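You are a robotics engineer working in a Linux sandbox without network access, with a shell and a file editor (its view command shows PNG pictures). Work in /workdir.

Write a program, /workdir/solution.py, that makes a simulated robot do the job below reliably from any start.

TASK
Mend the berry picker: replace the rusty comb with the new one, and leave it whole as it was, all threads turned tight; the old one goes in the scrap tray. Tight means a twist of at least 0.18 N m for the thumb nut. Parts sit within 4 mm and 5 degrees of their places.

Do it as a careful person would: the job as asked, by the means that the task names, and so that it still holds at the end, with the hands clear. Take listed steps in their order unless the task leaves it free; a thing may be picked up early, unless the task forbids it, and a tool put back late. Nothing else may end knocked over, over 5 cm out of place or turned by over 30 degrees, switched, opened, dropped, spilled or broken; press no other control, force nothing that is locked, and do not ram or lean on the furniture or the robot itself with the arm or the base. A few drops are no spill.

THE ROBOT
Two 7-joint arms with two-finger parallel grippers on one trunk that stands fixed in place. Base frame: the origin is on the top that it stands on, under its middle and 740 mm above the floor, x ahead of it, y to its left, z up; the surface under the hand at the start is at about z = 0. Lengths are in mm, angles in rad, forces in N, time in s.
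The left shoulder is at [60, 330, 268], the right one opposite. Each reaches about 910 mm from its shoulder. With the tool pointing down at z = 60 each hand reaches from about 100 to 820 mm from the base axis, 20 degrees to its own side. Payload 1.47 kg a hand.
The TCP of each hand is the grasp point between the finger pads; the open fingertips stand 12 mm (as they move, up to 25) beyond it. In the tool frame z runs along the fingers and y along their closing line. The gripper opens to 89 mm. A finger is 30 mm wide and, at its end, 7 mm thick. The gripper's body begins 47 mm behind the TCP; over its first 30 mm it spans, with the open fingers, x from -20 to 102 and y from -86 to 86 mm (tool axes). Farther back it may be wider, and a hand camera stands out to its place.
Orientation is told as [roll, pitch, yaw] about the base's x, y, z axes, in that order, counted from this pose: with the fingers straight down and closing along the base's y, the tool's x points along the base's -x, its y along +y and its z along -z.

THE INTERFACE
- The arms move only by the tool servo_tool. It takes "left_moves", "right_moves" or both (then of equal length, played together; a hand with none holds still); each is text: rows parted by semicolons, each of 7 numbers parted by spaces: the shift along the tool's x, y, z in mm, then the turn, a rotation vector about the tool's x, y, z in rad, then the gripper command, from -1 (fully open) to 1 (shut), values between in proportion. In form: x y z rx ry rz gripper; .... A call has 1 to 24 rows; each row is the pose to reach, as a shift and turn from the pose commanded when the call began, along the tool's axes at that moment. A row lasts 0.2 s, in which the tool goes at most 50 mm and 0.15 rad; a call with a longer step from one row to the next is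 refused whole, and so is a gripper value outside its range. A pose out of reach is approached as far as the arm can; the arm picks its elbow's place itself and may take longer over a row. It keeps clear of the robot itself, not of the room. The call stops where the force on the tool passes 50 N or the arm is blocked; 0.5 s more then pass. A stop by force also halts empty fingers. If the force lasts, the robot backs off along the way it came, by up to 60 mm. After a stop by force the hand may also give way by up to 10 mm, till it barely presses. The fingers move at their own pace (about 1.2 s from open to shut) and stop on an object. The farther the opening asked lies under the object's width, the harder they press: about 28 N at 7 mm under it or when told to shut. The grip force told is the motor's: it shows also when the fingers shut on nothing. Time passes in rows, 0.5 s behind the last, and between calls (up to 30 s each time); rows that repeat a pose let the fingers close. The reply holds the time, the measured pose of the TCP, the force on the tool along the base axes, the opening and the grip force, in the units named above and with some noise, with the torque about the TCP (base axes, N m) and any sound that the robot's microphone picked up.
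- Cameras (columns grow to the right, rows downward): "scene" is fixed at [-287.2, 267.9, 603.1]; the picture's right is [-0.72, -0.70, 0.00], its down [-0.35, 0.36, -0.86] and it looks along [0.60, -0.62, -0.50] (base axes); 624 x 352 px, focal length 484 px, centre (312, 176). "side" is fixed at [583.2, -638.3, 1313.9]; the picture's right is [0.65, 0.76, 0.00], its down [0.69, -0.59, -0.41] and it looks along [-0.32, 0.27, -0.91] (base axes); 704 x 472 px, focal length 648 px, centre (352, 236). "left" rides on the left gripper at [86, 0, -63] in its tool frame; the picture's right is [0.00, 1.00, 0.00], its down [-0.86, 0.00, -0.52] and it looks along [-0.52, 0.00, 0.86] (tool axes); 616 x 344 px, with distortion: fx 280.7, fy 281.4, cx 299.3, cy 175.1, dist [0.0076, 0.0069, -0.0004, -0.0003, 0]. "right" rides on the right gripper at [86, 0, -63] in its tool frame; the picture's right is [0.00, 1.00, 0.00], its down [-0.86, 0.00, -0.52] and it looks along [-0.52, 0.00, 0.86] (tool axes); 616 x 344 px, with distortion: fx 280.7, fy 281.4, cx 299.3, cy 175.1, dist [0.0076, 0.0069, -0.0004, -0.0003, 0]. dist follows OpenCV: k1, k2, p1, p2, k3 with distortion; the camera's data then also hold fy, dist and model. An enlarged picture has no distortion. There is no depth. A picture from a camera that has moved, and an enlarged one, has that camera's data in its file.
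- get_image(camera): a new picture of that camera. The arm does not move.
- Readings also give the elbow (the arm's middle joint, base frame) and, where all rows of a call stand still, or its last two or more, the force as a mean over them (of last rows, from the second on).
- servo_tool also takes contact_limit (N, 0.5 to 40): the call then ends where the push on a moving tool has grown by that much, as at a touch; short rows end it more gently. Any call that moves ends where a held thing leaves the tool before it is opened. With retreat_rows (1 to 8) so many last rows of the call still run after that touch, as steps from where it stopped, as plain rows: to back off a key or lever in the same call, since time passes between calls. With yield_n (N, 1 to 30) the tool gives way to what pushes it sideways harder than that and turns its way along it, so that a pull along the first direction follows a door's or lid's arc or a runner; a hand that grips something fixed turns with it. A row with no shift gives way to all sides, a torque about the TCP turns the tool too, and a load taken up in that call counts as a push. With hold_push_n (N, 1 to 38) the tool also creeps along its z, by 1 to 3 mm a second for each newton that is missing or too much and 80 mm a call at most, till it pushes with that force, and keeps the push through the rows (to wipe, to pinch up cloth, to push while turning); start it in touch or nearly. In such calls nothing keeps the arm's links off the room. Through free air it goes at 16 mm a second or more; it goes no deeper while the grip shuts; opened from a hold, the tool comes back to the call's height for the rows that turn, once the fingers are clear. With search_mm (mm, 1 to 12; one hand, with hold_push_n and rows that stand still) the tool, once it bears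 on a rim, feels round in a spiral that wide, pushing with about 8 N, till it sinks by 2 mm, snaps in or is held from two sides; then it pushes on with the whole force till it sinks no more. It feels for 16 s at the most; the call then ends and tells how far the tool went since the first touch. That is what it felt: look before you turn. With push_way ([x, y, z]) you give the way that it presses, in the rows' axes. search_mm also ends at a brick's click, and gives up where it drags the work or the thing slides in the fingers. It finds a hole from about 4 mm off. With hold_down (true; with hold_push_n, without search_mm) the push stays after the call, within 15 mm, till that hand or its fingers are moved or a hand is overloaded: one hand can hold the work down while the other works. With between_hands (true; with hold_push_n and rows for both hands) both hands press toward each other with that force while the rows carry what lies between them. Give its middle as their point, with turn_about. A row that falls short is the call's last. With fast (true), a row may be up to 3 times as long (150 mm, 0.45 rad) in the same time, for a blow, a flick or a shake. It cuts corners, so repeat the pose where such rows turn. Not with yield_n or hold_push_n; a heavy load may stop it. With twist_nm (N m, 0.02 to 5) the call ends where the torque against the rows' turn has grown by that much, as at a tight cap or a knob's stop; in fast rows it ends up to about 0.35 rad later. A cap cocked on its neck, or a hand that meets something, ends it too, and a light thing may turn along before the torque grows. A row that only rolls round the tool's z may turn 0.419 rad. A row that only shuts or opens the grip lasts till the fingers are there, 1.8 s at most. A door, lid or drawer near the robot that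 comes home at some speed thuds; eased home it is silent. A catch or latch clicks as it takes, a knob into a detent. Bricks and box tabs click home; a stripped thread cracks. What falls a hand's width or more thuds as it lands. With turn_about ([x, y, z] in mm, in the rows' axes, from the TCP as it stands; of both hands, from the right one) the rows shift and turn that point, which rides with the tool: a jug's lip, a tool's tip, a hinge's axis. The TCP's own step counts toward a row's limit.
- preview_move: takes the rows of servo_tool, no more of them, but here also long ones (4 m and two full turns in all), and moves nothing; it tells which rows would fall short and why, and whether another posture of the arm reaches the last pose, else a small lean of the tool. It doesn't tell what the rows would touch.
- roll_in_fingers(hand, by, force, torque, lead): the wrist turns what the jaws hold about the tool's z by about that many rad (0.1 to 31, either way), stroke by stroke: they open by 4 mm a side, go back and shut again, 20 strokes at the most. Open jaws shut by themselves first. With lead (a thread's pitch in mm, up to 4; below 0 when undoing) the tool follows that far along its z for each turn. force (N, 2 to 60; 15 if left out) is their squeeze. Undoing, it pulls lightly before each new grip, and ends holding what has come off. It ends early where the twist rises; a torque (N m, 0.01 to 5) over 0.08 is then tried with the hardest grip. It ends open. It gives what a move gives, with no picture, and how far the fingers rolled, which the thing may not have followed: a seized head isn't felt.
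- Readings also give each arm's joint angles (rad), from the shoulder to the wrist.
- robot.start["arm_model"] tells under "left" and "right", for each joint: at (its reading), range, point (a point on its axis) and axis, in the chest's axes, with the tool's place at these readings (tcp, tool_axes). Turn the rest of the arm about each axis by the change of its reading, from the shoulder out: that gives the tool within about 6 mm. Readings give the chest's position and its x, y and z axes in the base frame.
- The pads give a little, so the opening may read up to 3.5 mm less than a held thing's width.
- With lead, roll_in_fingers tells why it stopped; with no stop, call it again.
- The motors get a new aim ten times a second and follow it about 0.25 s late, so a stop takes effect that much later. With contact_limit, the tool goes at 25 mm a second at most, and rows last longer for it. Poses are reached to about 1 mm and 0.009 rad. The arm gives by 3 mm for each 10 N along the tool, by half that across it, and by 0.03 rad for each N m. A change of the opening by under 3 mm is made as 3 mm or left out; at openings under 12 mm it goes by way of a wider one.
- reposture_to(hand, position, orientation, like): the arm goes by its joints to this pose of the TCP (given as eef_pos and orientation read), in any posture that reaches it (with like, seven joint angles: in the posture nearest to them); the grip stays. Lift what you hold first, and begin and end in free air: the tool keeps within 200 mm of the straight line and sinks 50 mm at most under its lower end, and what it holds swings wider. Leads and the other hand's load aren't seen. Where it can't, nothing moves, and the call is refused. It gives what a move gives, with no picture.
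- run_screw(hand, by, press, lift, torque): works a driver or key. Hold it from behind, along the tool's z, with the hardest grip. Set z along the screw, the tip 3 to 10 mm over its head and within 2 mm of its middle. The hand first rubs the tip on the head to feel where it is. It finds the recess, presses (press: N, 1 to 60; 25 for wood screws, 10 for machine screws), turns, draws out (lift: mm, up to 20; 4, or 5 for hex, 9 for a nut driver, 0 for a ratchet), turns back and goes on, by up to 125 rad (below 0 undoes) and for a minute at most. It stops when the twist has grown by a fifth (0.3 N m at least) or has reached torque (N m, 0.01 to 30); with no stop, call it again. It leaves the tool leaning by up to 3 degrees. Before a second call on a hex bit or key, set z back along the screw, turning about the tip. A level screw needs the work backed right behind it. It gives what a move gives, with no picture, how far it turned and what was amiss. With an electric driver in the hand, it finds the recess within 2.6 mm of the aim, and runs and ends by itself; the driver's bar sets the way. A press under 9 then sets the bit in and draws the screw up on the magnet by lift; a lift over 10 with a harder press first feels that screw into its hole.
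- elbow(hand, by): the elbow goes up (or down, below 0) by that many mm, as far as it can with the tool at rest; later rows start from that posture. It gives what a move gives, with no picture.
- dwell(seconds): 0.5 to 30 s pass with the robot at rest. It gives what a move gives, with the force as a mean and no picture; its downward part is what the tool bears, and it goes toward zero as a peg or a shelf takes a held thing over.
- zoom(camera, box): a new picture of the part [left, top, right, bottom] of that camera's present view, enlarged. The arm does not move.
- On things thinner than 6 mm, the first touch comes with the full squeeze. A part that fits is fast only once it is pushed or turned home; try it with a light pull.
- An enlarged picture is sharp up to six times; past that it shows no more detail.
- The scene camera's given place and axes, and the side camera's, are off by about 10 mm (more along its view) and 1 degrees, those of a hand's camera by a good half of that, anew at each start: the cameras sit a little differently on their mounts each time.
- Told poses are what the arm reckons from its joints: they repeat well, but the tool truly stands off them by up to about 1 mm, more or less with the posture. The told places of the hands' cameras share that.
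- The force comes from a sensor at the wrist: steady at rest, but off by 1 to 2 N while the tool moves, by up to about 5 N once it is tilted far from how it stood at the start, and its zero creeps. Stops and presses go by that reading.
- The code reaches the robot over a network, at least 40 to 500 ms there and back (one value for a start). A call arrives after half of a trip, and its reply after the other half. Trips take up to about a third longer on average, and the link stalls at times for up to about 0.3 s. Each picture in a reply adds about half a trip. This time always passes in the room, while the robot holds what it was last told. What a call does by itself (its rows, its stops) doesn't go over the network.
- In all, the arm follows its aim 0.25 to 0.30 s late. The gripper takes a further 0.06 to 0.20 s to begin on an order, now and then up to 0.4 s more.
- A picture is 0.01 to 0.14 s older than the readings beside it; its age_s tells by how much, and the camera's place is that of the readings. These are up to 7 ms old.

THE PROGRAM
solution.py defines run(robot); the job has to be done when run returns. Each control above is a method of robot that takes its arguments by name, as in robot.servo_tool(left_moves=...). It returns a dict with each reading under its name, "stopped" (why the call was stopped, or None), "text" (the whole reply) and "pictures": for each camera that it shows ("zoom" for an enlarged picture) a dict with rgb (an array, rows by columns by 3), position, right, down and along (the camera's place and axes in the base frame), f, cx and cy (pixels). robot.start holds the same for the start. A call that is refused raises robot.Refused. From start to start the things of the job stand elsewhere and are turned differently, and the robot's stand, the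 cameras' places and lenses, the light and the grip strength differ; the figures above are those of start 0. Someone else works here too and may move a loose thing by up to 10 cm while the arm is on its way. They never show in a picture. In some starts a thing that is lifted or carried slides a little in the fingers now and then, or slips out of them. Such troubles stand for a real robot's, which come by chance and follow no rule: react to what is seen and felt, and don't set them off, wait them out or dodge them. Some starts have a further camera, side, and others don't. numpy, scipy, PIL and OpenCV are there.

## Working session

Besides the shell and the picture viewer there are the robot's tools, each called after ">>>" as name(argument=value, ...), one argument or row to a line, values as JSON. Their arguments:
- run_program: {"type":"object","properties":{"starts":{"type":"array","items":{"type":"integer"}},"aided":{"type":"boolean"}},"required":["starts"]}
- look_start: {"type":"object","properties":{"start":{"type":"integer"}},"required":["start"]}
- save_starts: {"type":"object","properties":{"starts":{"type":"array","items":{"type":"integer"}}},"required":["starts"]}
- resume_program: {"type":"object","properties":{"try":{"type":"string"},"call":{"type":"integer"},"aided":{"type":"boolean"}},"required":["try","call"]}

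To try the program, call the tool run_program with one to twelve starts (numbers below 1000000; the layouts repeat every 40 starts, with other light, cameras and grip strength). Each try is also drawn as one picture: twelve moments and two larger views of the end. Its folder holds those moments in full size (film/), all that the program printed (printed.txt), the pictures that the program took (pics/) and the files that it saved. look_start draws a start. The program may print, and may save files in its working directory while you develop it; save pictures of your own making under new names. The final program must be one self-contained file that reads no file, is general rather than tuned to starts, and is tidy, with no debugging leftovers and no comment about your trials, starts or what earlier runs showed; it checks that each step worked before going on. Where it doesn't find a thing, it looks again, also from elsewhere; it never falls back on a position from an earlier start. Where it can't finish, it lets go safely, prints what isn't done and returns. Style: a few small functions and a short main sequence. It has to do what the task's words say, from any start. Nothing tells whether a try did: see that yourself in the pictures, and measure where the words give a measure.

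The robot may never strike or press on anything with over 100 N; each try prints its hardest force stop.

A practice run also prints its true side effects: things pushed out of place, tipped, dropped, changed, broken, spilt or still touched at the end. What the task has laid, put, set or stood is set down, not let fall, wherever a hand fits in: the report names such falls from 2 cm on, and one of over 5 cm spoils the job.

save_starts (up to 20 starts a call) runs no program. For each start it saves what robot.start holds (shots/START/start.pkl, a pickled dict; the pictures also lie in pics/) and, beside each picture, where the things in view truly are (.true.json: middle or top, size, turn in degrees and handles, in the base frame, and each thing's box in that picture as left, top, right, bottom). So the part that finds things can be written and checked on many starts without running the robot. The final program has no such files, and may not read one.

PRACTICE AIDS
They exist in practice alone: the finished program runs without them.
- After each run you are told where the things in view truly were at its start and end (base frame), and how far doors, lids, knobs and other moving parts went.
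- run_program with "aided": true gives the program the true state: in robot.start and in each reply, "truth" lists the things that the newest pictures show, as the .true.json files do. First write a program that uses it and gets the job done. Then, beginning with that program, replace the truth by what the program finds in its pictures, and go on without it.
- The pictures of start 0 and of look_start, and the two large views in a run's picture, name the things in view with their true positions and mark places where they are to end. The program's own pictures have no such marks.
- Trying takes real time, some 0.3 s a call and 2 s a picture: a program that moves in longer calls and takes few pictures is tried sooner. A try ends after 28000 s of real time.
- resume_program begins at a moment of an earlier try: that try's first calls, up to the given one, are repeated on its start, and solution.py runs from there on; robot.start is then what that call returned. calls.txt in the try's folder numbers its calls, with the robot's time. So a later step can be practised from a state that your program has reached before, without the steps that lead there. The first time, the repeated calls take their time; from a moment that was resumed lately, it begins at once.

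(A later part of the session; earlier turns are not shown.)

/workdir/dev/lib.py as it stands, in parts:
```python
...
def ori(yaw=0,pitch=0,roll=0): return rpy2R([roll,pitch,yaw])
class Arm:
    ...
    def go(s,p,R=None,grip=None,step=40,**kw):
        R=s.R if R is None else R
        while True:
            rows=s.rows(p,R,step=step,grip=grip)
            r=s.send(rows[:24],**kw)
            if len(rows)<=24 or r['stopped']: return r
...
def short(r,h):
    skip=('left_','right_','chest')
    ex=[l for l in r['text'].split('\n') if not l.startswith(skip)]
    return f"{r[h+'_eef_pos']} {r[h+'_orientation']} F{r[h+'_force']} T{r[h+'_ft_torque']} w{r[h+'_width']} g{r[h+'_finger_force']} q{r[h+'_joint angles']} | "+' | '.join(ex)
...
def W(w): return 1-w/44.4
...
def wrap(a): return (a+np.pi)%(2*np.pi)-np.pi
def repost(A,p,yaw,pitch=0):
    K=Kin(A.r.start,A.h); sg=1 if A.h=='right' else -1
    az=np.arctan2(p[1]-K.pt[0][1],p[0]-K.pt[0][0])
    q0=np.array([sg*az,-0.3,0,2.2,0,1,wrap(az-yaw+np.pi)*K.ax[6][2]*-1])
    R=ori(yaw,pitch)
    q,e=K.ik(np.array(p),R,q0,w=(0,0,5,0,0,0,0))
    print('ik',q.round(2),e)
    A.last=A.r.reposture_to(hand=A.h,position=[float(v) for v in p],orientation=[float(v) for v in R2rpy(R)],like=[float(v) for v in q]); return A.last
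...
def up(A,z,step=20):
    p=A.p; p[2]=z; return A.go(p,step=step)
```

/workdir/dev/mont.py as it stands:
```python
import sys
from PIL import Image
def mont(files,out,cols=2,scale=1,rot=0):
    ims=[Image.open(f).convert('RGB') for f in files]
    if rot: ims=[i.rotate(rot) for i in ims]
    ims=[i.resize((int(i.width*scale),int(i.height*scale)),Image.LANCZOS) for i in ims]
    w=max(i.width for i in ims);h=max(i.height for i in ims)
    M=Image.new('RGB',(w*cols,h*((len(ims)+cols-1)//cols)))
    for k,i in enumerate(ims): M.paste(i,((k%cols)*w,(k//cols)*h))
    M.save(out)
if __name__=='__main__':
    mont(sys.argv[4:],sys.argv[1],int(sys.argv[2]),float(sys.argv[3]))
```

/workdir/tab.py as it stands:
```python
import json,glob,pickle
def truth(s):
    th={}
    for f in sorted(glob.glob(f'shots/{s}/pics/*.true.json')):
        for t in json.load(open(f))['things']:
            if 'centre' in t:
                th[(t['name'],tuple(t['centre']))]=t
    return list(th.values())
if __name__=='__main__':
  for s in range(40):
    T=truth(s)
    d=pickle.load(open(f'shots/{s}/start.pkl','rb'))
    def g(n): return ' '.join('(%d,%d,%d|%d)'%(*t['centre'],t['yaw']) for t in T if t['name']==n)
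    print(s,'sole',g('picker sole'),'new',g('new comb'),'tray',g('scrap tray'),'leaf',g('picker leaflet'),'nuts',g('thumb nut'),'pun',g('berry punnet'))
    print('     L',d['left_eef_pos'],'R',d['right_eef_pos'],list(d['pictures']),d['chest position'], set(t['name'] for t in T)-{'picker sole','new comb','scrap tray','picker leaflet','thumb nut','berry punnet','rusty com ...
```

>>> resume_program(
  try="runs/008_start0",
  call=165,
  aided=true,
)

```text
start 0: the program ran to its end; ended at 613 s after 133 calls; force stops 0; side effects: none; picture: runs/009_start0/film.png
truly, at the start (base frame, mm): new comb middle [307.0, -287.0, 7.0], turned -89.0 degrees; picker hood middle [215.0, -100.0, 51.0], turned -90.0 degrees; picker handle middle [217.0, -100.0, 106.0], turned -90.0 degrees; thumb nut middle [170.0, -54.0, 92.0], turned -90.0 degrees; thumb nut middle [170.0, -146.0, 92.0], turned -90.0 degrees; rusty comb middle [128.0, -100.0, 19.0], turned -90.0 degrees; scrap tray top [222.0, -539.0, 4.0], turned -76.0 degrees; picker leaflet middle [541.0, -199.0, 133.0], turned -86.0 degrees; berry punnet middle [570.0, 200.0, 35.0], turned -90.0 degrees; scrap tray middle [222.0, -539.0, 11.0], turned -76.0 degrees; picker sole middle [215.0, -100.0, 49.0], turned -90.0 degrees; berry punnet middle [570.0, -700.0, 35.0], turned -90.0 degrees
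truly, at the end (base frame, mm): new comb middle [307.0, -287.0, 7.0], turned -89.0 degrees; picker hood middle [239.0, 88.0, 39.0], turned -90.0 degrees; picker handle middle [409.0, 129.0, 32.0], turned -90.0 degrees; thumb nut middle [349.0, 0.0, 9.0], turned 66.0 degrees; thumb nut middle [399.0, -1.0, 9.0], turned 35.0 degrees; rusty comb middle [128.0, -101.0, 21.0], turned -90.0 degrees; scrap tray top [222.0, -539.0, 4.0], turned -76.0 degrees; picker sole middle [214.0, -100.0, 54.0], turned -90.0 degrees; picker leaflet middle [543.0, -199.0, 133.0], turned -86.0 degrees; scrap tray middle [222.0, -539.0, 11.0], turned -76.0 degrees; berry punnet middle [570.0, -700.0, 35.0], turned -90.0 degrees
w28.4 g27.7 q[0.949, 0.227, 0.408, 2.121, -0.127, 0.822, -0.134] | time_s: 482.9 | left joints allow a turn about the tool's z of: [3.491, -3.316]
lifted [169.7, -145.2, 142.6] [-0.002, -0.007, 1.571] F[-0.2, 0.2, -1.0] T[-0.02, -0.01, -0.01] w28.4 g28.1 q[0.941, 0.182, 0.419, 2.094, -0.098, 0.89, -0.154] | time_s: 485.2 | left hand out of reach, approached as far as the arm can: row 7 (row 7: the arm would mee
set [400.3, 0.1, 26.8] [0.0, -0.002, 1.571] F[-0.6, 0.3, -0.2] T[-0.02, -0.06, -0.01] w28.4 g27.7 q[0.665, 0.361, 0.103, 2.227, -0.072, 0.559, -0.749] | time_s: 494.3 | left joints allow a turn about the tool's z of: [2.967, -4.538] | stopped in row 12 (left hand)
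[([217.0, -98.0, 111.0], -92.0, 5)] [([349.0, 0.0, 9.0], 66.0, 0), ([399.0, -1.0, 9.0], 35.0, 0)]
handle [209.8, -99.8, 146.6] [-0.007, 0.005, 0.002] F[0.3, 2.3, 1.5] T[-0.21, 0.02, -0.08] w22.3 g28.5 q[0.85, 0.058, 0.387, 2.229, -0.019, 0.855, -1.892] | time_s: 516.4 | left joints allow a turn about the tool's z of: [1.047, -4.887]
up [209.1, -99.8, 179.8] [-0.002, 0.004, 0.003] F[-0.4, 0.5, -1.2] T[-0.07, -0.05, -0.01] w22.0 g27.8 q[0.845, 0.007, 0.391, 2.178, 0.002, 0.956, -1.904] | time_s: 520.0 | left joints allow a turn about the tool's z of: [1.047, -4.887]
[([215.0, -101.0, 196.0], -90.0, 1)]
set [401.7, 129.4, 66.5] [-0.002, 0.004, 0.003] F[-0.1, 0.1, -0.8] T[-0.03, -0.06, -0.01] w22.0 g28.2 q[0.552, 0.054, -0.023, 2.508, 0.009, 0.581, -2.616] | time_s: 532.8 | left joints allow a turn about the tool's z of: [0.349, -5.585] | stopped in row 14 (left h
[([409.0, 129.0, 32.0], -90.0, 0)]
[([213.0, -103.0, 56.0], -90.0, 5)]
hood [215.6, -99.2, 104.6] [-0.002, 0.002, 0.002] F[-2.3, 5.2, 15.1] T[-0.18, -0.11, 0.07] w14.8 g28.1 q[0.827, 0.147, 0.4, 2.262, -0.08, 0.745, -1.857] | time_s: 557.3 | left joints allow a turn about the tool's z of: [1.222, -4.887]
up [214.9, -97.7, 127.2] [0.012, 0.007, 0.0] F[-0.5, 0.7, -2.1] T[-0.07, -0.06, -0.01] w14.0 g27.9 q[0.819, 0.105, 0.408, 2.234, -0.052, 0.826, -1.881] | time_s: 560.8 | left joints allow a turn about the tool's z of: [1.222, -4.887]
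[([212.0, -99.0, 171.0], -90.0, 1)]
set [240.4, 88.4, 88.2] [0.007, 0.003, 0.0] F[-0.1, 0.1, 0.3] T[-0.12, 0.17, 0.0] w14.0 g27.8 q[0.742, -0.318, 0.206, 2.808, 0.101, 0.654, -2.285] | time_s: 573.2 | left joints allow a turn about the tool's z of: [0.873, -6.109] | stopped in row 12 (left hand): th
[([239.0, 88.0, 39.0], -90.0, 0)]
[([128.0, -101.0, 21.0], -90.0, 9)] [([214.0, -100.0, 54.0], -90.0, 5)]
```

```bash
cd /workdir; cat runs/009*/printed.txt | cut -c1-250
```

```text
shut [169.5, -54.3, 116.9] [-0.001, -0.001, 1.566] F[-0.1, 0.0, -0.2] T[0.0, -0.01, -0.02] w27.2 g28.1 q[0.696, -0.072, 0.599, 2.457, 0.058, 0.745, -0.326] | time_s: 340.6 | left joints allow a turn about the tool's z of: [2.618, -3.316]
[([169.0, -54.0, 132.0], 64.0, 0), ([170.0, -146.0, 92.0], -89.0, 0)]
set [350.3, 0.3, 27.2] [0.0, -0.001, 1.566] F[-0.1, 0.3, 0.1] T[0.01, 0.0, 0.0] w27.2 g27.7 q[0.543, 0.286, 0.295, 2.36, -0.171, 0.515, -0.602] | time_s: 353.0 | left joints allow a turn about the tool's z of: [3.142, -4.538] | stopped in row 11 (lef
[([350.0, 0.0, 9.0], 65.0, 0), ([170.0, -146.0, 92.0], -89.0, 0)]
undone [170.8, -145.8, 118.5] [0.004, 0.0, 0.915] F[-0.2, 0.4, -0.4] T[-0.05, -0.03, -0.01] w36.0 g0.0 q[0.88, 0.23, 0.478, 2.121, -0.141, 0.824, -0.784] | time_s: 474.6 | left joints allow a turn about the tool's z of: [2.793, -4.014]
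156.2162230014801
shut [169.6, -145.5, 116.6] [-0.002, -0.007, 1.571] F[-0.4, 0.3, -0.4] T[-0.04, -0.06, -0.01] w28.4 g27.7 q[0.949, 0.227, 0.408, 2.121, -0.127, 0.822, -0.134] | time_s: 482.9 | left joints allow a turn about the tool's z of: [3.491, -3.316]
lifted [169.7, -145.2, 142.6] [-0.002, -0.007, 1.571] F[-0.2, 0.2, -1.0] T[-0.02, -0.01, -0.01] w28.4 g28.1 q[0.941, 0.182, 0.419, 2.094, -0.098, 0.89, -0.154] | time_s: 485.2 | left hand out of reach, approached as far as the arm can: row 7 (row 7: 
set [400.3, 0.1, 26.8] [0.0, -0.002, 1.571] F[-0.6, 0.3, -0.2] T[-0.02, -0.06, -0.01] w28.4 g27.7 q[0.665, 0.361, 0.103, 2.227, -0.072, 0.559, -0.749] | time_s: 494.3 | left joints allow a turn about the tool's z of: [2.967, -4.538] | stopped in row 
[([217.0, -98.0, 111.0], -92.0, 5)] [([349.0, 0.0, 9.0], 66.0, 0), ([399.0, -1.0, 9.0], 35.0, 0)]
handle [209.8, -99.8, 146.6] [-0.007, 0.005, 0.002] F[0.3, 2.3, 1.5] T[-0.21, 0.02, -0.08] w22.3 g28.5 q[0.85, 0.058, 0.387, 2.229, -0.019, 0.855, -1.892] | time_s: 516.4 | left joints allow a turn about the tool's z of: [1.047, -4.887]
up [209.1, -99.8, 179.8] [-0.002, 0.004, 0.003] F[-0.4, 0.5, -1.2] T[-0.07, -0.05, -0.01] w22.0 g27.8 q[0.845, 0.007, 0.391, 2.178, 0.002, 0.956, -1.904] | time_s: 520.0 | left joints allow a turn about the tool's z of: [1.047, -4.887]
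[([215.0, -101.0, 196.0], -90.0, 1)]
set [401.7, 129.4, 66.5] [-0.002, 0.004, 0.003] F[-0.1, 0.1, -0.8] T[-0.03, -0.06, -0.01] w22.0 g28.2 q[0.552, 0.054, -0.023, 2.508, 0.009, 0.581, -2.616] | time_s: 532.8 | left joints allow a turn about the tool's z of: [0.349, -5.585] | stopped in 
[([409.0, 129.0, 32.0], -90.0, 0)]
[([213.0, -103.0, 56.0], -90.0, 5)]
hood [215.6, -99.2, 104.6] [-0.002, 0.002, 0.002] F[-2.3, 5.2, 15.1] T[-0.18, -0.11, 0.07] w14.8 g28.1 q[0.827, 0.147, 0.4, 2.262, -0.08, 0.745, -1.857] | time_s: 557.3 | left joints allow a turn about the tool's z of: [1.222, -4.887]
up [214.9, -97.7, 127.2] [0.012, 0.007, 0.0] F[-0.5, 0.7, -2.1] T[-0.07, -0.06, -0.01] w14.0 g27.9 q[0.819, 0.105, 0.408, 2.234, -0.052, 0.826, -1.881] | time_s: 560.8 | left joints allow a turn about the tool's z of: [1.222, -4.887]
[([212.0, -99.0, 171.0], -90.0, 1)]
set [240.4, 88.4, 88.2] [0.007, 0.003, 0.0] F[-0.1, 0.1, 0.3] T[-0.12, 0.17, 0.0] w14.0 g27.8 q[0.742, -0.318, 0.206, 2.808, 0.101, 0.654, -2.285] | time_s: 573.2 | left joints allow a turn about the tool's z of: [0.873, -6.109] | stopped in row 12 (
[([239.0, 88.0, 39.0], -90.0, 0)]
[([128.0, -101.0, 21.0], -90.0, 9)] [([214.0, -100.0, 54.0], -90.0, 5)]
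```

```bash
cd /workdir/runs/009_start0; grep lifted printed.txt; python3 ../../dev/mont.py /tmp/a.png 3 0.85 znut_inhand.png znut_table.png zstud1.png handle_on.png handle_inhand.png zhandle_inhand.png handle_table.png zhandle_table.png hood_inhand.png zhood_inhand.png hood_table.png comb_on.png zcomb_on.png comb_on2.png zcomb_on3.png
```

```text
lifted [169.7, -145.2, 142.6] [-0.002, -0.007, 1.571] F[-0.2, 0.2, -1.0] T[-0.02, -0.01, -0.01] w28.4 g28.1 q[0.941, 0.182, 0.419, 2.094, -0.098, 0.89, -0.154] | time_s: 485.2 | left hand out of reach, approached as far as the arm can: row 7 (row 7: the arm would mee
```

View /tmp/a.png

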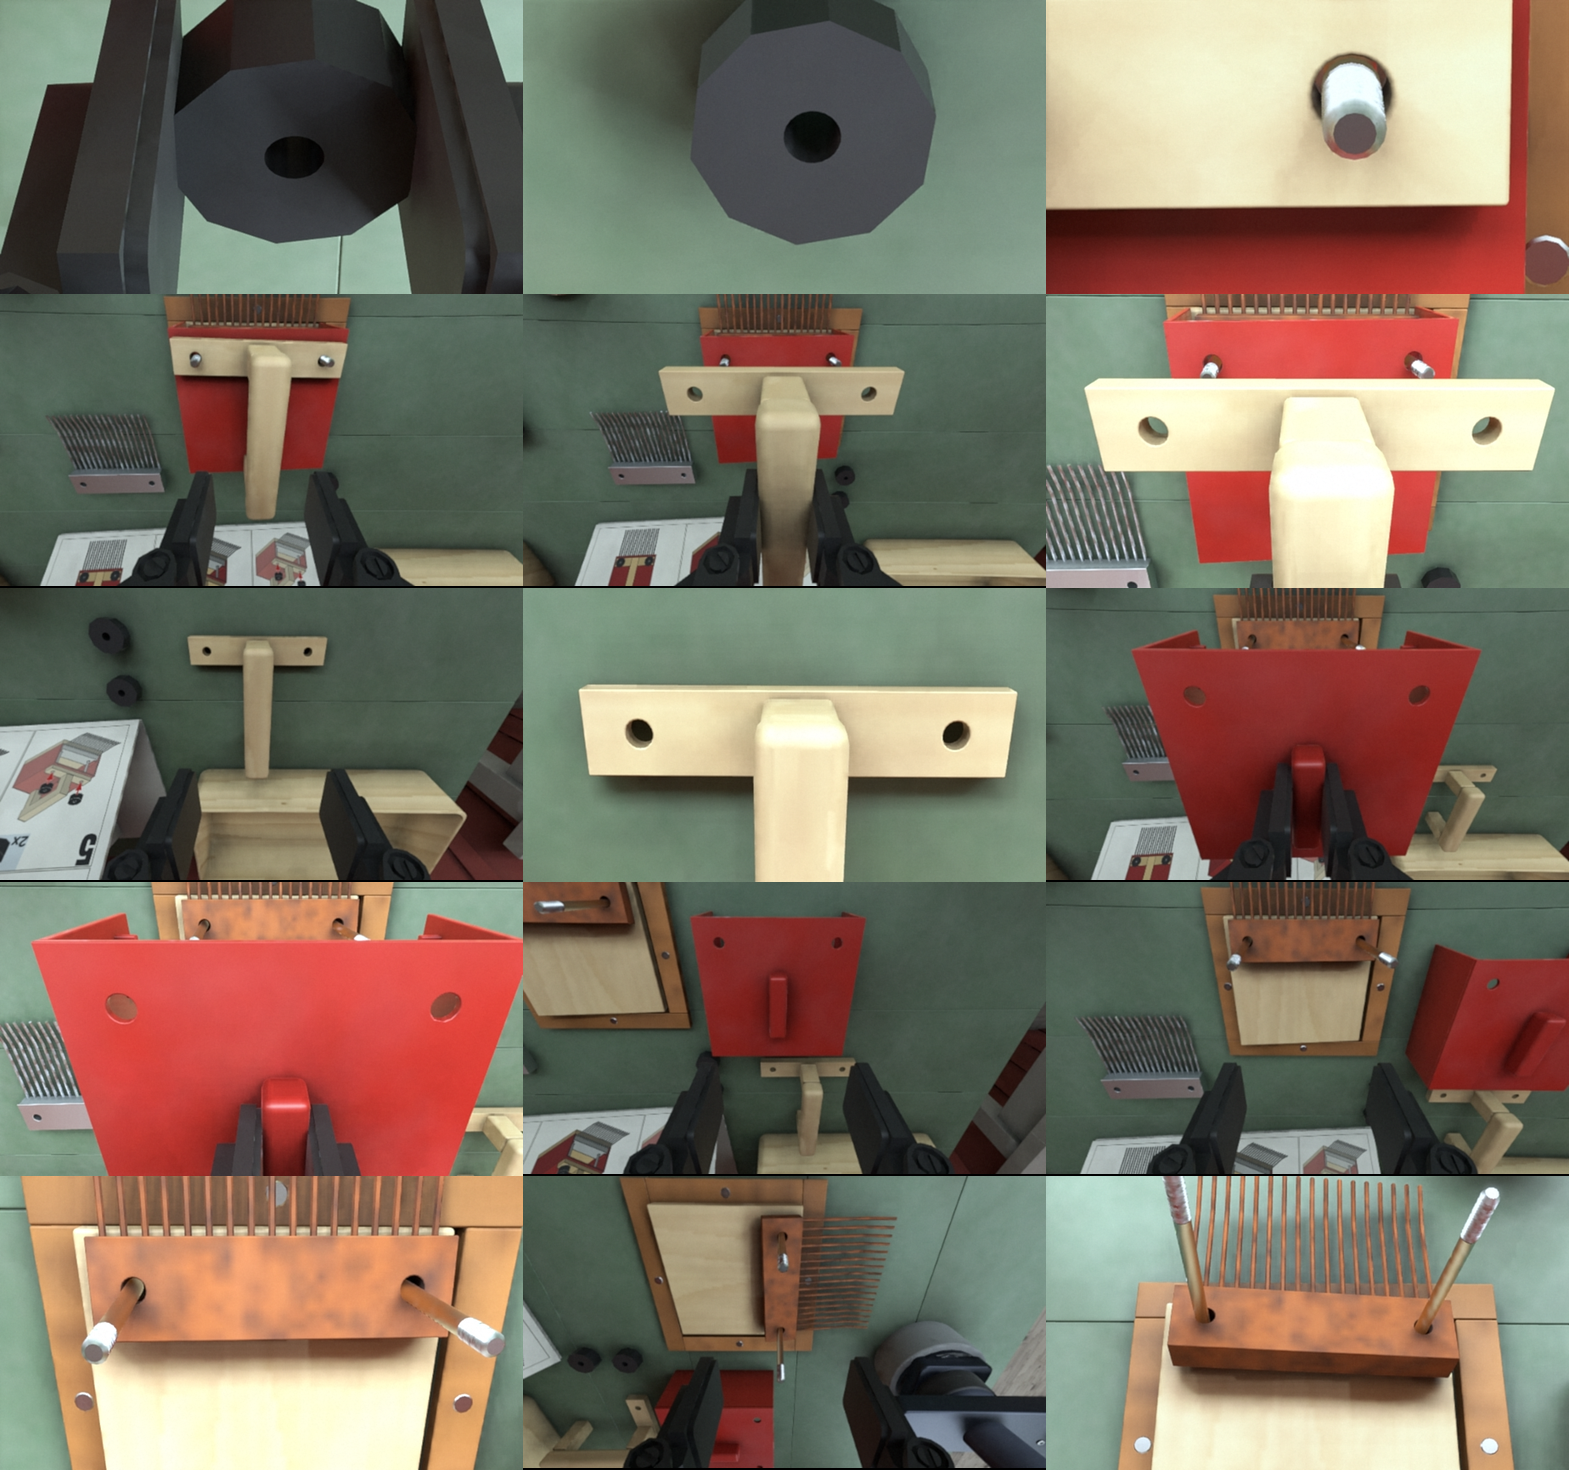

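View /workdir/runs/009_start0/film.png

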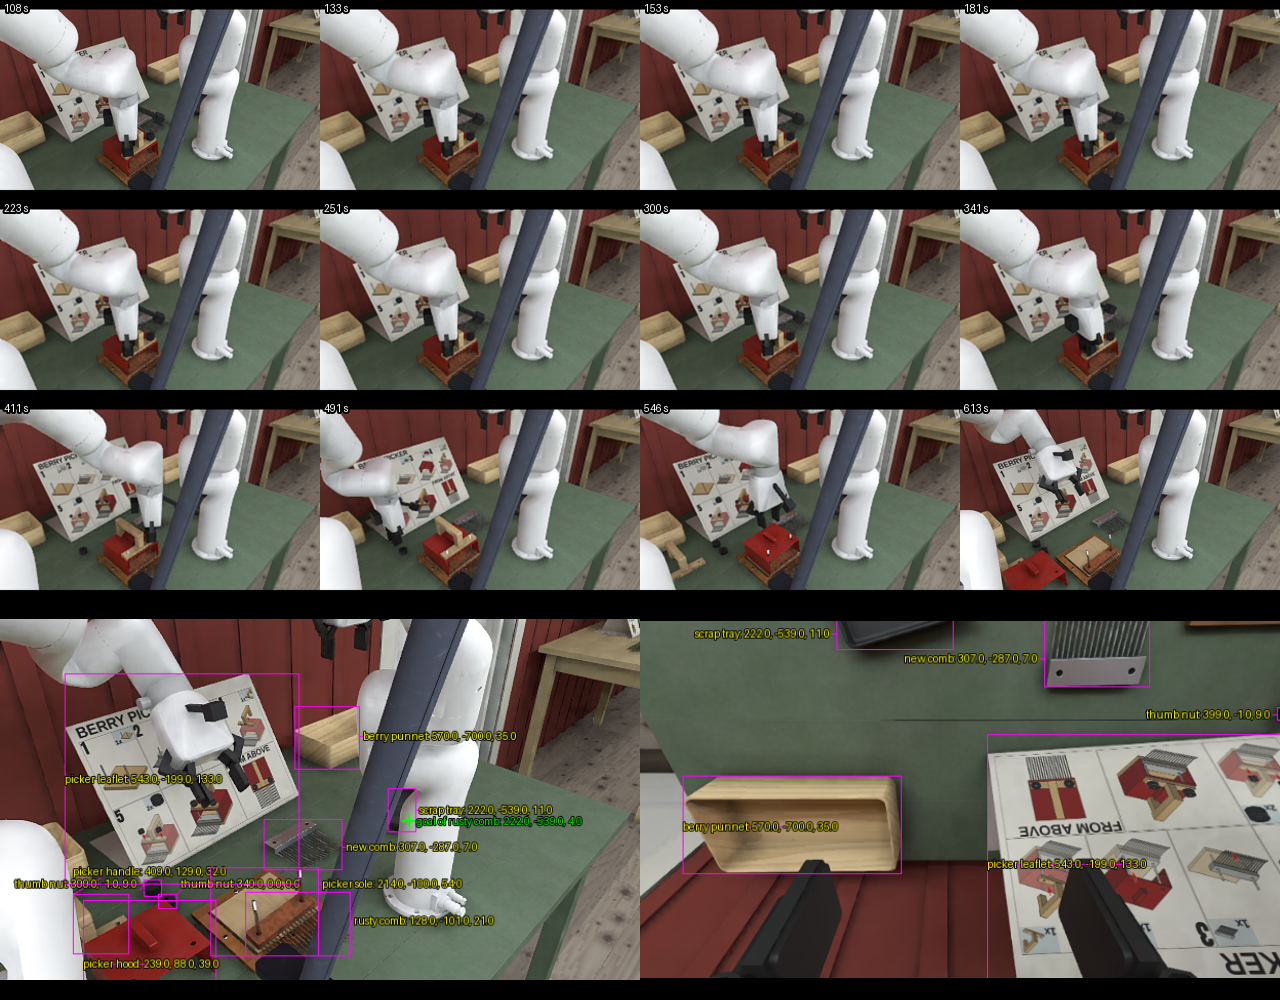

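```bash
cd /workdir
python3 - <<'E'
from tab import truth
import numpy as np
for s in range(40):
    T=truth(s); c=[t for t in T if t['name']=='new comb'][0]; a=np.radians(c['yaw']+90)
    u=np.array([np.cos(a),np.sin(a)]); bar=np.array(c['centre'][:2])+42.5*u
    tr=[t for t in T if t['name']=='scrap tray']
    lf=[t for t in T if t['name']=='picker leaflet'][0]
    print(s,bar.round(),int(np.degrees(a)),'rR %d rL %d r0 %d'%(np.hypot(*(bar-[60,-330])),np.hypot(*(bar-[60,330])),np.hypot(*bar)),'tray rR',[int(np.hypot(t['centre'][0]-60,t['centre'][1]+330)) for t in tr],'leaf front',lf['centre'][0]-96)
E
```

```text
0 [ 349. -286.] 1 rR 292 rL 680 r0 451 tray rR [264] leaf front 445.0
1 [188. 107.] 81 rR 455 rL 256 r0 215 tray rR [225] leaf front 480.0
2 [ 276. -315.] 207 rR 216 rL 680 r0 419 tray rR [280] leaf front 452.0
3 [172.  71.] 179 rR 415 rL 282 r0 185 tray rR [] leaf front 441.0
4 [270.  81.] -9 rR 461 rL 325 r0 281 tray rR [238] leaf front 416.0
5 [255.  15.] -69 rR 396 rL 370 r0 255 tray rR [350] leaf front 442.0
6 [431. 107.] 9 rR 572 rL 433 r0 443 tray rR [259] leaf front 512.0
7 [199.  37.] 230 rR 392 rL 323 r0 202 tray rR [297] leaf front 467.0
8 [ 208. -305.] 256 rR 149 rL 652 r0 369 tray rR [187] leaf front 349.0
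9 [122.  99.] 89 rR 433 rL 238 r0 157 tray rR [273] leaf front 498.0
10 [180. 137.] 88 rR 482 rL 227 r0 226 tray rR [280] leaf front 457.0
11 [149.  97.] 129 rR 436 rL 249 r0 178 tray rR [283] leaf front 484.0
12 [131.  71.] 196 rR 407 rL 268 r0 149 tray rR [] leaf front 466.0
13 [330. 117.] 57 rR 521 rL 344 r0 350 tray rR [255] leaf front 461.0
14 [ 216. -327.] 197 rR 156 rL 675 r0 392 tray rR [261] leaf front 440.0
15 [ 336. -293.] -10 rR 278 rL 681 r0 445 tray rR [282] leaf front 438.0
16 [ 238. -270.] 19 rR 187 rL 626 r0 360 tray rR [209] leaf front 404.0
17 [ 210. -237.] 70 rR 176 rL 586 r0 316 tray rR [223] leaf front 416.0
18 [ 219. -290.] 209 rR 163 rL 639 r0 362 tray rR [241] leaf front 449.0
19 [ 214. -242.] 123 rR 177 rL 592 r0 323 tray rR [234] leaf front 447.0
20 [197.  50.] -70 rR 403 rL 311 r0 202 tray rR [283] leaf front 492.0
21 [ 89. 103.] 163 rR 434 rL 228 r0 136 tray rR [330] leaf front 457.0
22 [93. 72.] 185 rR 403 rL 259 r0 117 tray rR [210] leaf front 440.0
23 [206.  97.] 41 rR 451 rL 275 r0 227 tray rR [273] leaf front 455.0
24 [ 287. -250.] 23 rR 240 rL 623 r0 380 tray rR [256] leaf front 371.0
25 [ 213. -335.] 243 rR 152 rL 682 r0 396 tray rR [236] leaf front 387.0
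26 [ 302. -309.] -38 rR 243 rL 683 r0 432 tray rR [246] leaf front 443.0
27 [ 253. -338.] -70 rR 192 rL 695 r0 421 tray rR [234] leaf front 372.0
28 [ 335. -307.] 49 rR 275 rL 693 r0 454 tray rR [259] leaf front 438.0
29 [232.  63.] 55 rR 428 rL 317 r0 240 tray rR [262] leaf front 463.0
30 [ 355. -224.] 85 rR 313 rL 627 r0 419 tray rR [265] leaf front 454.0
31 [ 259. -342.] -63 rR 199 rL 700 r0 429 tray rR [292] leaf front 429.0
32 [ 277. -303.] 35 rR 218 rL 668 r0 410 tray rR [266] leaf front 410.0
33 [ 246. -350.] 233 rR 187 rL 705 r0 427 tray rR [217] leaf front 413.0
34 [ 184. -273.] 141 rR 136 rL 615 r0 329 tray rR [192] leaf front 414.0
35 [139.  58.] 189 rR 396 rL 282 r0 150 tray rR [255] leaf front 423.0
36 [ 287. -261.] 45 rR 237 rL 633 r0 387 tray rR [260] leaf front 380.0
37 [ 258. -222.] 72 rR 225 rL 586 r0 340 tray rR [268] leaf front 379.0
38 [ 222. -308.] 268 rR 162 rL 658 r0 379 tray rR [256] leaf front 398.0
39 [ 268. -271.] 20 rR 216 rL 636 r0 381 tray rR [255] leaf front 395.0
```

```bash
cd /workdir; cat >> dev/lib.py <<'E'
def prev(A,poses):
    rows=[]; 
    for p,R in poses:
        rows.append(list(A.R.T@(np.array(p,float)-A.p))+list(Rot.from_matrix(A.R.T@R).as_rotvec())+[A.grip])
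    t=';'.join(' '.join('%.4f'%v for v in r) for r in rows)
    return A.r.preview_move(**{A.h+'_moves':t})
E
cat dev/lib.py > solution.py; cat >> solution.py <<'E'
import time
def run(robot):
    L=Arm(robot,'left'); Rr=Arm(robot,'right')
    sx,sy=tr(robot.start,'picker hood')[0][0][:2]
    up(L,380); L.go([250,600,380]); r=repost(L,[60,680,380],0); print(short(r,'left'))
    Rr.last=r; up(Rr,380); r=repost(Rr,[300,-100,330],-1.57); print(short(r,'right'))
    Rr.grip=W(38)
    def T(name,x,y,z,yaw,hi=240):
        t=time.time(); r=prev(Rr,[([x,y,330],ori(yaw)),([x,y,hi],ori(yaw)),([x,y,(z+hi)/2],ori(yaw)),([x,y,z],ori(yaw))]); print(name,round(time.time()-t,2),r['text'], [k for k in r if k not in('text','pictures','truth','stopped')])
    for dy in(-46,46):
        for yaw in(-1.57-.63,-1.57+.63): T('nut %d %.1f'%(dy,yaw),sx-45,sy+dy,110,yaw)
    T('hood',sx,sy,100,0); T('hood180',sx,sy,100,-3.1); T('comb',sx-45,sy,40,-1.57)
    c=[t for t in robot.start['truth'] if t['name']=='new comb'][0]; a=np.radians(c['yaw']+90)
    bar=np.array(c['centre'][:2])+42.5*np.array([np.cos(a),np.sin(a)])
    for yaw in (a-1.57,a+1.57): T('new %.2f'%wrap(yaw),*bar,28,yaw)
E
```

```text
(no output)
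```

>>> run_program(
  starts=[8,22],
  aided=true,
)

```text
start 8: the program ran to its end; ended at 20 s after 14 calls; force stops 0; side effects: none; picture: runs/010_start8/film.png
truly, at the start (base frame, mm): new comb middle [218.0, -264.0, 7.0], turned 166.0 degrees; picker hood middle [215.0, -100.0, 51.0], turned -90.0 degrees; picker handle middle [217.0, -100.0, 106.0], turned -90.0 degrees; thumb nut middle [170.0, -54.0, 92.0], turned -90.0 degrees; thumb nut middle [170.0, -146.0, 92.0], turned -90.0 degrees; rusty comb middle [128.0, -100.0, 19.0], turned -90.0 degrees; scrap tray top [95.0, -514.0, 4.0], turned -123.0 degrees; picker leaflet middle [445.0, -312.0, 133.0], turned -82.0 degrees; berry punnet middle [570.0, -700.0, 35.0], turned -90.0 degrees; picker sole middle [215.0, -100.0, 49.0], turned -90.0 degrees; scrap tray middle [95.0, -514.0, 11.0], turned -123.0 degrees; berry punnet middle [570.0, 200.0, 35.0], turned -90.0 degrees
truly, at the end (base frame, mm): new comb middle [218.0, -264.0, 7.0], turned 166.0 degrees; picker hood middle [215.0, -100.0, 51.0], turned -90.0 degrees; picker handle middle [217.0, -100.0, 106.0], turned -90.0 degrees; thumb nut middle [170.0, -54.0, 92.0], turned -90.0 degrees; thumb nut middle [170.0, -146.0, 92.0], turned -90.0 degrees; rusty comb middle [128.0, -100.0, 19.0], turned -90.0 degrees; scrap tray top [95.0, -514.0, 4.0], turned -123.0 degrees; picker sole middle [215.0, -100.0, 49.0], turned -90.0 degrees; picker leaflet middle [445.0, -312.0, 133.0], turned -82.0 degrees
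ik [-1.57 -0.41 -0.    2.01 -0.    1.55  1.57] 4.888377448253667e-13
[60.3, 680.3, 380.2] [-0.002, -0.002, 0.002] F[0.2, -0.3, -0.1] T[0.04, 0.02, 0.0] w88.8 g0.1 q[-1.513, -0.414, -0.044, 2.009, -0.016, 1.548, 1.59] | time_s: 12.3
ik [ 0.76 -0.5   0.    2.22  0.    1.42 -0.81] 3.419984167990664e-13
[300.0, -100.5, 329.7] [0.002, 0.004, -1.571] F[-0.2, -0.2, 0.1] T[0.03, -0.03, 0.0] w88.8 g0.0 q[0.738, -0.503, 0.017, 2.22, 0.01, 1.419, -0.819] | time_s: 18.8
nut -46 -2.2 1.03 every row is in reach ['every row is in reach']
nut -46 -0.9 0.3 every row is in reach ['every row is in reach']
nut 46 -2.2 0.31 every row is in reach ['every row is in reach']
nut 46 -0.9 0.31 every row is in reach ['every row is in reach']
hood 0.33 every row is in reach ['every row is in reach']
hood180 0.31 every row is in reach ['every row is in reach']
comb 0.32 every row is in reach ['every row is in reach']
new 2.90 2.14 right hand would fall short: row 4 (row 4: joint 2, 4 at its end (1 is at the shoulder); short by 55.0 mm and 0.0 rad; another posture of the arm reaches the last pose) ['right hand would fall short']
new -0.25 1.99 right hand would fall short: row 3, 4 (row 3: the arm would meet the robot's body; short by 82.0 mm and 0.0 rad; no clear posture reaches the last pose from here; it does with the tool turned by [-0.262, 0.07, 0.0] rad about the base axes) ['right hand would fall short']

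start 22: the program ran to its end; ended at 13 s after 14 calls; force stops 0; side effects: none; picture: runs/010_start22/film.png
truly, at the start (base frame, mm): new comb middle [135.0, 76.0, 7.0], turned 95.0 degrees; picker hood middle [265.0, 250.0, 51.0], turned -90.0 degrees; picker handle middle [267.0, 250.0, 106.0], turned -90.0 degrees; thumb nut middle [220.0, 296.0, 92.0], turned -90.0 degrees; thumb nut middle [220.0, 204.0, 92.0], turned -90.0 degrees; rusty comb middle [178.0, 250.0, 19.0], turned -90.0 degrees; scrap tray top [197.0, -170.0, 4.0], turned -86.0 degrees; picker leaflet middle [536.0, 78.0, 133.0], turned -109.0 degrees; picker sole middle [265.0, 250.0, 49.0], turned -90.0 degrees; scrap tray middle [197.0, -170.0, 11.0], turned -86.0 degrees; berry punnet middle [620.0, 550.0, 35.0], turned -90.0 degrees
truly, at the end (base frame, mm): new comb middle [135.0, 76.0, 7.0], turned 95.0 degrees; picker hood middle [265.0, 250.0, 51.0], turned -90.0 degrees; picker handle middle [267.0, 250.0, 106.0], turned -90.0 degrees; thumb nut middle [220.0, 296.0, 92.0], turned -90.0 degrees; thumb nut middle [220.0, 204.0, 92.0], turned -90.0 degrees; rusty comb middle [178.0, 250.0, 19.0], turned -90.0 degrees; scrap tray top [197.0, -170.0, 4.0], turned -86.0 degrees; scrap tray middle [197.0, -170.0, 11.0], turned -86.0 degrees; picker leaflet middle [536.0, 78.0, 133.0], turned -109.0 degrees
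ik [-1.57 -0.42 -0.    2.01  0.    1.55  1.57] 1.3119936793610567e-13
[60.0, 679.9, 380.1] [0.0, -0.002, 0.0] F[-0.2, -0.2, 0.2] T[0.03, -0.02, 0.0] w88.8 g0.0 q[-1.531, -0.415, -0.03, 2.009, -0.01, 1.548, 1.583] | time_s: 4.6
ik [ 0.76 -0.5  -0.    2.22 -0.    1.42 -0.81] 2.9131531902001276e-13
[299.7, -100.1, 329.8] [0.002, 0.0, -1.573] F[-0.2, 0.1, -0.1] T[-0.01, -0.03, 0.0] w88.8 g0.0 q[0.747, -0.499, 0.014, 2.218, 0.005, 1.421, -0.81] | time_s: 9.3
nut -46 -2.2 1.62 right hand would fall short: row 1, 2, 3, 4 (row 1: the arm would meet the other arm; short by 23.0 mm and 0.052 rad; another posture of the arm reaches the last pose) ['right hand would fall short']
nut -46 -0.9 1.7 right hand would fall short: row 1, 2, 3, 4 (row 1: the arm would meet the other arm; short by 32.0 mm and 0.07 rad; another posture of the arm reaches the last pose) ['right hand would fall short']
nut 46 -2.2 1.83 right hand would fall short: row 1, 2, 3, 4 (row 1: the arm would meet the other arm; short by 98.0 mm and 0.157 rad; no clear posture reaches the last pose from here; it does with the tool turned by [0.157, 0.209, 0.0] rad about the base axes) ['right hand would fall short']
nut 46 -0.9 1.75 right hand would fall short: row 1, 2, 3, 4 (row 1: the arm would meet the other arm; short by 83.0 mm and 0.122 rad; no clear posture reaches the last pose from here; it does with the tool turned by [0.035, 0.262, 0.0] rad about the base axes) ['right hand would fall short']
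hood 1.71 right hand would fall short: row 1, 2, 3, 4 (row 1: the arm would meet the other arm; short by 9.0 mm and 0.035 rad; another posture of the arm reaches the last pose) ['right hand would fall short']
hood180 0.47 every row is in reach ['every row is in reach']
comb 2.62 right hand would fall short: row 1, 2, 3, 4 (row 1: the arm would meet the other arm; short by 38.0 mm and 0.0 rad; another posture of the arm reaches the last pose) ['right hand would fall short']
new 1.66 0.54 every row is in reach ['every row is in reach']
new -1.48 0.49 every row is in reach ['every row is in reach']
```

```bash
cd /workdir; cat runs/010*/printed.txt runs/011*/printed.txt | cut -c1-520
```

```text
ik [-1.57 -0.42 -0.    2.01  0.    1.55  1.57] 1.3119936793610567e-13
[60.0, 679.9, 380.1] [0.0, -0.002, 0.0] F[-0.2, -0.2, 0.2] T[0.03, -0.02, 0.0] w88.8 g0.0 q[-1.531, -0.415, -0.03, 2.009, -0.01, 1.548, 1.583] | time_s: 4.6
ik [ 0.76 -0.5  -0.    2.22 -0.    1.42 -0.81] 2.9131531902001276e-13
[299.7, -100.1, 329.8] [0.002, 0.0, -1.573] F[-0.2, 0.1, -0.1] T[-0.01, -0.03, 0.0] w88.8 g0.0 q[0.747, -0.499, 0.014, 2.218, 0.005, 1.421, -0.81] | time_s: 9.3
nut -46 -2.2 1.62 right hand would fall short: row 1, 2, 3, 4 (row 1: the arm would meet the other arm; short by 23.0 mm and 0.052 rad; another posture of the arm reaches the last pose) ['right hand would fall short']
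nut -46 -0.9 1.7 right hand would fall short: row 1, 2, 3, 4 (row 1: the arm would meet the other arm; short by 32.0 mm and 0.07 rad; another posture of the arm reaches the last pose) ['right hand would fall short']
nut 46 -2.2 1.83 right hand would fall short: row 1, 2, 3, 4 (row 1: the arm would meet the other arm; short by 98.0 mm and 0.157 rad; no clear posture reaches the last pose from here; it does with the tool turned by [0.157, 0.209, 0.0] rad about the base axes) ['right hand would fall short']
nut 46 -0.9 1.75 right hand would fall short: row 1, 2, 3, 4 (row 1: the arm would meet the other arm; short by 83.0 mm and 0.122 rad; no clear posture reaches the last pose from here; it does with the tool turned by [0.035, 0.262, 0.0] rad about the base axes) ['right hand would fall short']
hood 1.71 right hand would fall short: row 1, 2, 3, 4 (row 1: the arm would meet the other arm; short by 9.0 mm and 0.035 rad; another posture of the arm reaches the last pose) ['right hand would fall short']
hood180 0.47 every row is in reach ['every row is in reach']
comb 2.62 right hand would fall short: row 1, 2, 3, 4 (row 1: the arm would meet the other arm; short by 38.0 mm and 0.0 rad; another posture of the arm reaches the last pose) ['right hand would fall short']
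new 1.66 0.54 every row is in reach ['every row is in reach']
new -1.48 0.49 every row is in reach ['every row is in reach']
ik [-1.57 -0.41 -0.    2.01 -0.    1.55  1.57] 4.888377448253667e-13
[60.3, 680.3, 380.2] [-0.002, -0.002, 0.002] F[0.2, -0.3, -0.1] T[0.04, 0.02, 0.0] w88.8 g0.1 q[-1.513, -0.414, -0.044, 2.009, -0.016, 1.548, 1.59] | time_s: 12.3
ik [ 0.76 -0.5   0.    2.22  0.    1.42 -0.81] 3.419984167990664e-13
[300.0, -100.5, 329.7] [0.002, 0.004, -1.571] F[-0.2, -0.2, 0.1] T[0.03, -0.03, 0.0] w88.8 g0.0 q[0.738, -0.503, 0.017, 2.22, 0.01, 1.419, -0.819] | time_s: 18.8
nut -46 -2.2 1.03 every row is in reach ['every row is in reach']
nut -46 -0.9 0.3 every row is in reach ['every row is in reach']
nut 46 -2.2 0.31 every row is in reach ['every row is in reach']
nut 46 -0.9 0.31 every row is in reach ['every row is in reach']
hood 0.33 every row is in reach ['every row is in reach']
hood180 0.31 every row is in reach ['every row is in reach']
comb 0.32 every row is in reach ['every row is in reach']
new 2.90 2.14 right hand would fall short: row 4 (row 4: joint 2, 4 at its end (1 is at the shoulder); short by 55.0 mm and 0.0 rad; another posture of the arm reaches the last pose) ['right hand would fall short']
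new -0.25 1.99 right hand would fall short: row 3, 4 (row 3: the arm would meet the robot's body; short by 82.0 mm and 0.0 rad; no clear posture reaches the last pose from here; it does with the tool turned by [-0.262, 0.07, 0.0] rad about the base axes) ['right hand would fall short']cat: 'runs/011*/printed.txt': No such file or directory
```

```bash
cd /workdir; cat dev/lib.py > solution.py; cat >> solution.py <<'E'
import time,re
def run(robot):
    L=Arm(robot,'left'); Rr=Arm(robot,'right')
    sx,sy=tr(robot.start,'picker hood')[0][0][:2]
    up(L,380); L.go([250,600,380]); r=repost(L,[60,850,400],0)
    Rr.last=r; up(Rr,380); r=repost(Rr,[300,-100,330],-1.57); Rr.go([330,130,260],grip=W(38))
    def T(name,x,y,z,yaw,hi=230):
        r=prev(Rr,[([x+100,y-100,hi],ori(yaw)),([x,y,hi],ori(yaw)),([x,y,(z+hi)/2],ori(yaw)),([x,y,z],ori(yaw))]); print('  ',name,r['text'].replace('right hand would fall short:','')[:100])
    for az in (90,120,150,165):
        a=np.radians(az); L.last=robot.dwell(seconds=.5); r=repost(L,[60+520*np.cos(a),330+520*np.sin(a),400],a); print(az,short(r,'left')[-150:])
        Rr.last=r
        for dy in(46,):
            for yaw in(-1.57-.63,-1.57+.63): T('nut %d %.1f'%(dy,yaw),sx-45,sy+dy,110,yaw)
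        T('hood',sx,sy,100,0); T('comb',sx-45,sy,40,-1.57); T('comb2',sx-45,sy,40,1.57); T('hi',sx,sy,100,0,300)
E
```

```text
(no output)
```

>>> run_program(
  starts=[22],
  aided=true,
)

```text
start 22: the program ran to its end; ended at 35 s after 38 calls; force stops 0; side effects: none; picture: runs/011_start22/film.png
truly, at the start (base frame, mm): new comb middle [135.0, 76.0, 7.0], turned 95.0 degrees; picker hood middle [265.0, 250.0, 51.0], turned -90.0 degrees; picker handle middle [267.0, 250.0, 106.0], turned -90.0 degrees; thumb nut middle [220.0, 296.0, 92.0], turned -90.0 degrees; thumb nut middle [220.0, 204.0, 92.0], turned -90.0 degrees; rusty comb middle [178.0, 250.0, 19.0], turned -90.0 degrees; scrap tray top [197.0, -170.0, 4.0], turned -86.0 degrees; picker leaflet middle [536.0, 78.0, 133.0], turned -109.0 degrees; picker sole middle [265.0, 250.0, 49.0], turned -90.0 degrees; scrap tray middle [197.0, -170.0, 11.0], turned -86.0 degrees; berry punnet middle [620.0, 550.0, 35.0], turned -90.0 degrees
truly, at the end (base frame, mm): new comb middle [135.0, 76.0, 7.0], turned 95.0 degrees; picker hood middle [265.0, 250.0, 51.0], turned -90.0 degrees; picker handle middle [267.0, 250.0, 106.0], turned -90.0 degrees; thumb nut middle [220.0, 296.0, 92.0], turned -90.0 degrees; thumb nut middle [220.0, 204.0, 92.0], turned -90.0 degrees; rusty comb middle [178.0, 250.0, 19.0], turned -90.0 degrees; scrap tray top [197.0, -170.0, 4.0], turned -86.0 degrees; picker leaflet middle [536.0, 78.0, 133.0], turned -109.0 degrees; picker sole middle [265.0, 250.0, 49.0], turned -90.0 degrees; scrap tray middle [197.0, -170.0, 11.0], turned -86.0 degrees
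 1.31  0.13  1.65  3.05] 0.5460814588461536
90 850.2, 399.7] [-0.002, 0.0, 1.571] F[0.0, -0.1, 0.0] T[0.02, -0.01, 0.0] w88.8 g0.0 q[-1.094, 0.225, -0.579, 1.306, 0.124, 1.648, 3.06] | time_s: 16.5
   nut 46 -2.2  row 2, 3, 4 (row 2: the arm would meet the other arm; short by 43.0 mm and 0.0 rad; no clear postur
   nut 46 -0.9  row 2, 3, 4 (row 2: the arm would meet the other arm; short by 40.0 mm and 0.0 rad; no clear postur
   hood  row 2, 3, 4 (row 2: the arm would meet the other arm; short by 18.0 mm and 0.0 rad; another posture
   comb  row 2, 3, 4 (row 2: the arm would meet the other arm; short by 19.0 mm and 0.0 rad; another posture
   comb2  row 2, 3, 4 (row 2: the arm would meet the other arm; short by 19.0 mm and 0.0 rad; another posture
   hi  row 2, 3, 4 (row 2: the arm would meet the other arm; short by 4.0 mm and 0.0 rad; another posture 
ik [-1.61  0.23 -0.59  1.3   0.13  1.65  3.05] 0.54454756999409
120  399.8] [-0.002, 0.002, 2.098] F[-0.1, -0.2, 0.2] T[0.03, -0.01, -0.02] w88.8 g0.1 q[-1.569, 0.234, -0.644, 1.302, 0.141, 1.653, 3.051] | time_s: 21.9
   nut 46 -2.2  row 2, 3, 4 (row 2: the arm would meet the other arm; short by 44.0 mm and 0.0 rad; no clear postur
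   nut 46 -0.9  row 2, 3, 4 (row 2: the arm would meet the other arm; short by 75.0 mm and 0.0 rad; no clear postur
   hood every row is in reach
   comb every row is in reach
   comb2 every row is in reach
   hi every row is in reach
ik [-2.13  0.23 -0.59  1.3   0.13  1.65  3.05] 0.5428892187651405
150 .9, 400.2] [-0.002, -0.001, 2.62] F[0.0, -0.1, -0.1] T[0.02, 0.01, 0.0] w88.8 g0.1 q[-2.082, 0.232, -0.653, 1.307, 0.143, 1.648, 3.051] | time_s: 28.0
   nut 46 -2.2  row 2, 3, 4 (row 2: the arm would meet the other arm; short by 9.0 mm and 0.0 rad; another posture 
   nut 46 -0.9  row 2, 3, 4 (row 2: the arm would meet the other arm; short by 38.0 mm and 0.0 rad; another posture
   hood every row is in reach
   comb every row is in reach
   comb2 every row is in reach
   hi every row is in reach
ik [-2.39  0.23 -0.59  1.3   0.13  1.65  3.05] 0.5421559887876232
165  465.7, 400.0] [0.0, 0.002, 2.878] F[0.1, -0.2, 0.2] T[0.02, 0.02, 0.0] w88.8 g0.1 q[-2.347, 0.232, -0.648, 1.304, 0.141, 1.651, 3.049] | time_s: 32.9
   nut 46 -2.2 every row is in reach
   nut 46 -0.9  row 2, 3, 4 (row 2: the arm would meet the other arm; short by 16.0 mm and 0.0 rad; another posture
   hood every row is in reach
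   comb every row is in reach
   comb2 every row is in reach
   hi every row is in reach
```

```bash
cd /workdir; cat runs/011*/printed.txt | cut -c1-220
```

```text
ik [-1.57  0.19  0.    1.31 -0.    1.64  1.57] 2.919469114099824e-12
ik [ 0.76 -0.5  -0.    2.22 -0.    1.42 -0.81] 2.9131531902001276e-13
ik [-1.08  0.23 -0.6   1.31  0.13  1.65  3.05] 0.5460814588461536
90 850.2, 399.7] [-0.002, 0.0, 1.571] F[0.0, -0.1, 0.0] T[0.02, -0.01, 0.0] w88.8 g0.0 q[-1.094, 0.225, -0.579, 1.306, 0.124, 1.648, 3.06] | time_s: 16.5
   nut 46 -2.2  row 2, 3, 4 (row 2: the arm would meet the other arm; short by 43.0 mm and 0.0 rad; no clear postur
   nut 46 -0.9  row 2, 3, 4 (row 2: the arm would meet the other arm; short by 40.0 mm and 0.0 rad; no clear postur
   hood  row 2, 3, 4 (row 2: the arm would meet the other arm; short by 18.0 mm and 0.0 rad; another posture
   comb  row 2, 3, 4 (row 2: the arm would meet the other arm; short by 19.0 mm and 0.0 rad; another posture
   comb2  row 2, 3, 4 (row 2: the arm would meet the other arm; short by 19.0 mm and 0.0 rad; another posture
   hi  row 2, 3, 4 (row 2: the arm would meet the other arm; short by 4.0 mm and 0.0 rad; another posture 
ik [-1.61  0.23 -0.59  1.3   0.13  1.65  3.05] 0.54454756999409
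120  399.8] [-0.002, 0.002, 2.098] F[-0.1, -0.2, 0.2] T[0.03, -0.01, -0.02] w88.8 g0.1 q[-1.569, 0.234, -0.644, 1.302, 0.141, 1.653, 3.051] | time_s: 21.9
   nut 46 -2.2  row 2, 3, 4 (row 2: the arm would meet the other arm; short by 44.0 mm and 0.0 rad; no clear postur
   nut 46 -0.9  row 2, 3, 4 (row 2: the arm would meet the other arm; short by 75.0 mm and 0.0 rad; no clear postur
   hood every row is in reach
   comb every row is in reach
   comb2 every row is in reach
   hi every row is in reach
ik [-2.13  0.23 -0.59  1.3   0.13  1.65  3.05] 0.5428892187651405
150 .9, 400.2] [-0.002, -0.001, 2.62] F[0.0, -0.1, -0.1] T[0.02, 0.01, 0.0] w88.8 g0.1 q[-2.082, 0.232, -0.653, 1.307, 0.143, 1.648, 3.051] | time_s: 28.0
   nut 46 -2.2  row 2, 3, 4 (row 2: the arm would meet the other arm; short by 9.0 mm and 0.0 rad; another posture 
   nut 46 -0.9  row 2, 3, 4 (row 2: the arm would meet the other arm; short by 38.0 mm and 0.0 rad; another posture
   hood every row is in reach
   comb every row is in reach
   comb2 every row is in reach
   hi every row is in reach
ik [-2.39  0.23 -0.59  1.3   0.13  1.65  3.05] 0.5421559887876232
165  465.7, 400.0] [0.0, 0.002, 2.878] F[0.1, -0.2, 0.2] T[0.02, 0.02, 0.0] w88.8 g0.1 q[-2.347, 0.232, -0.648, 1.304, 0.141, 1.651, 3.049] | time_s: 32.9
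   nut 46 -2.2 every row is in reach
   nut 46 -0.9  row 2, 3, 4 (row 2: the arm would meet the other arm; short by 16.0 mm and 0.0 rad; another posture
   hood every row is in reach
   comb every row is in reach
   comb2 every row is in reach
   hi every row is in reach
```

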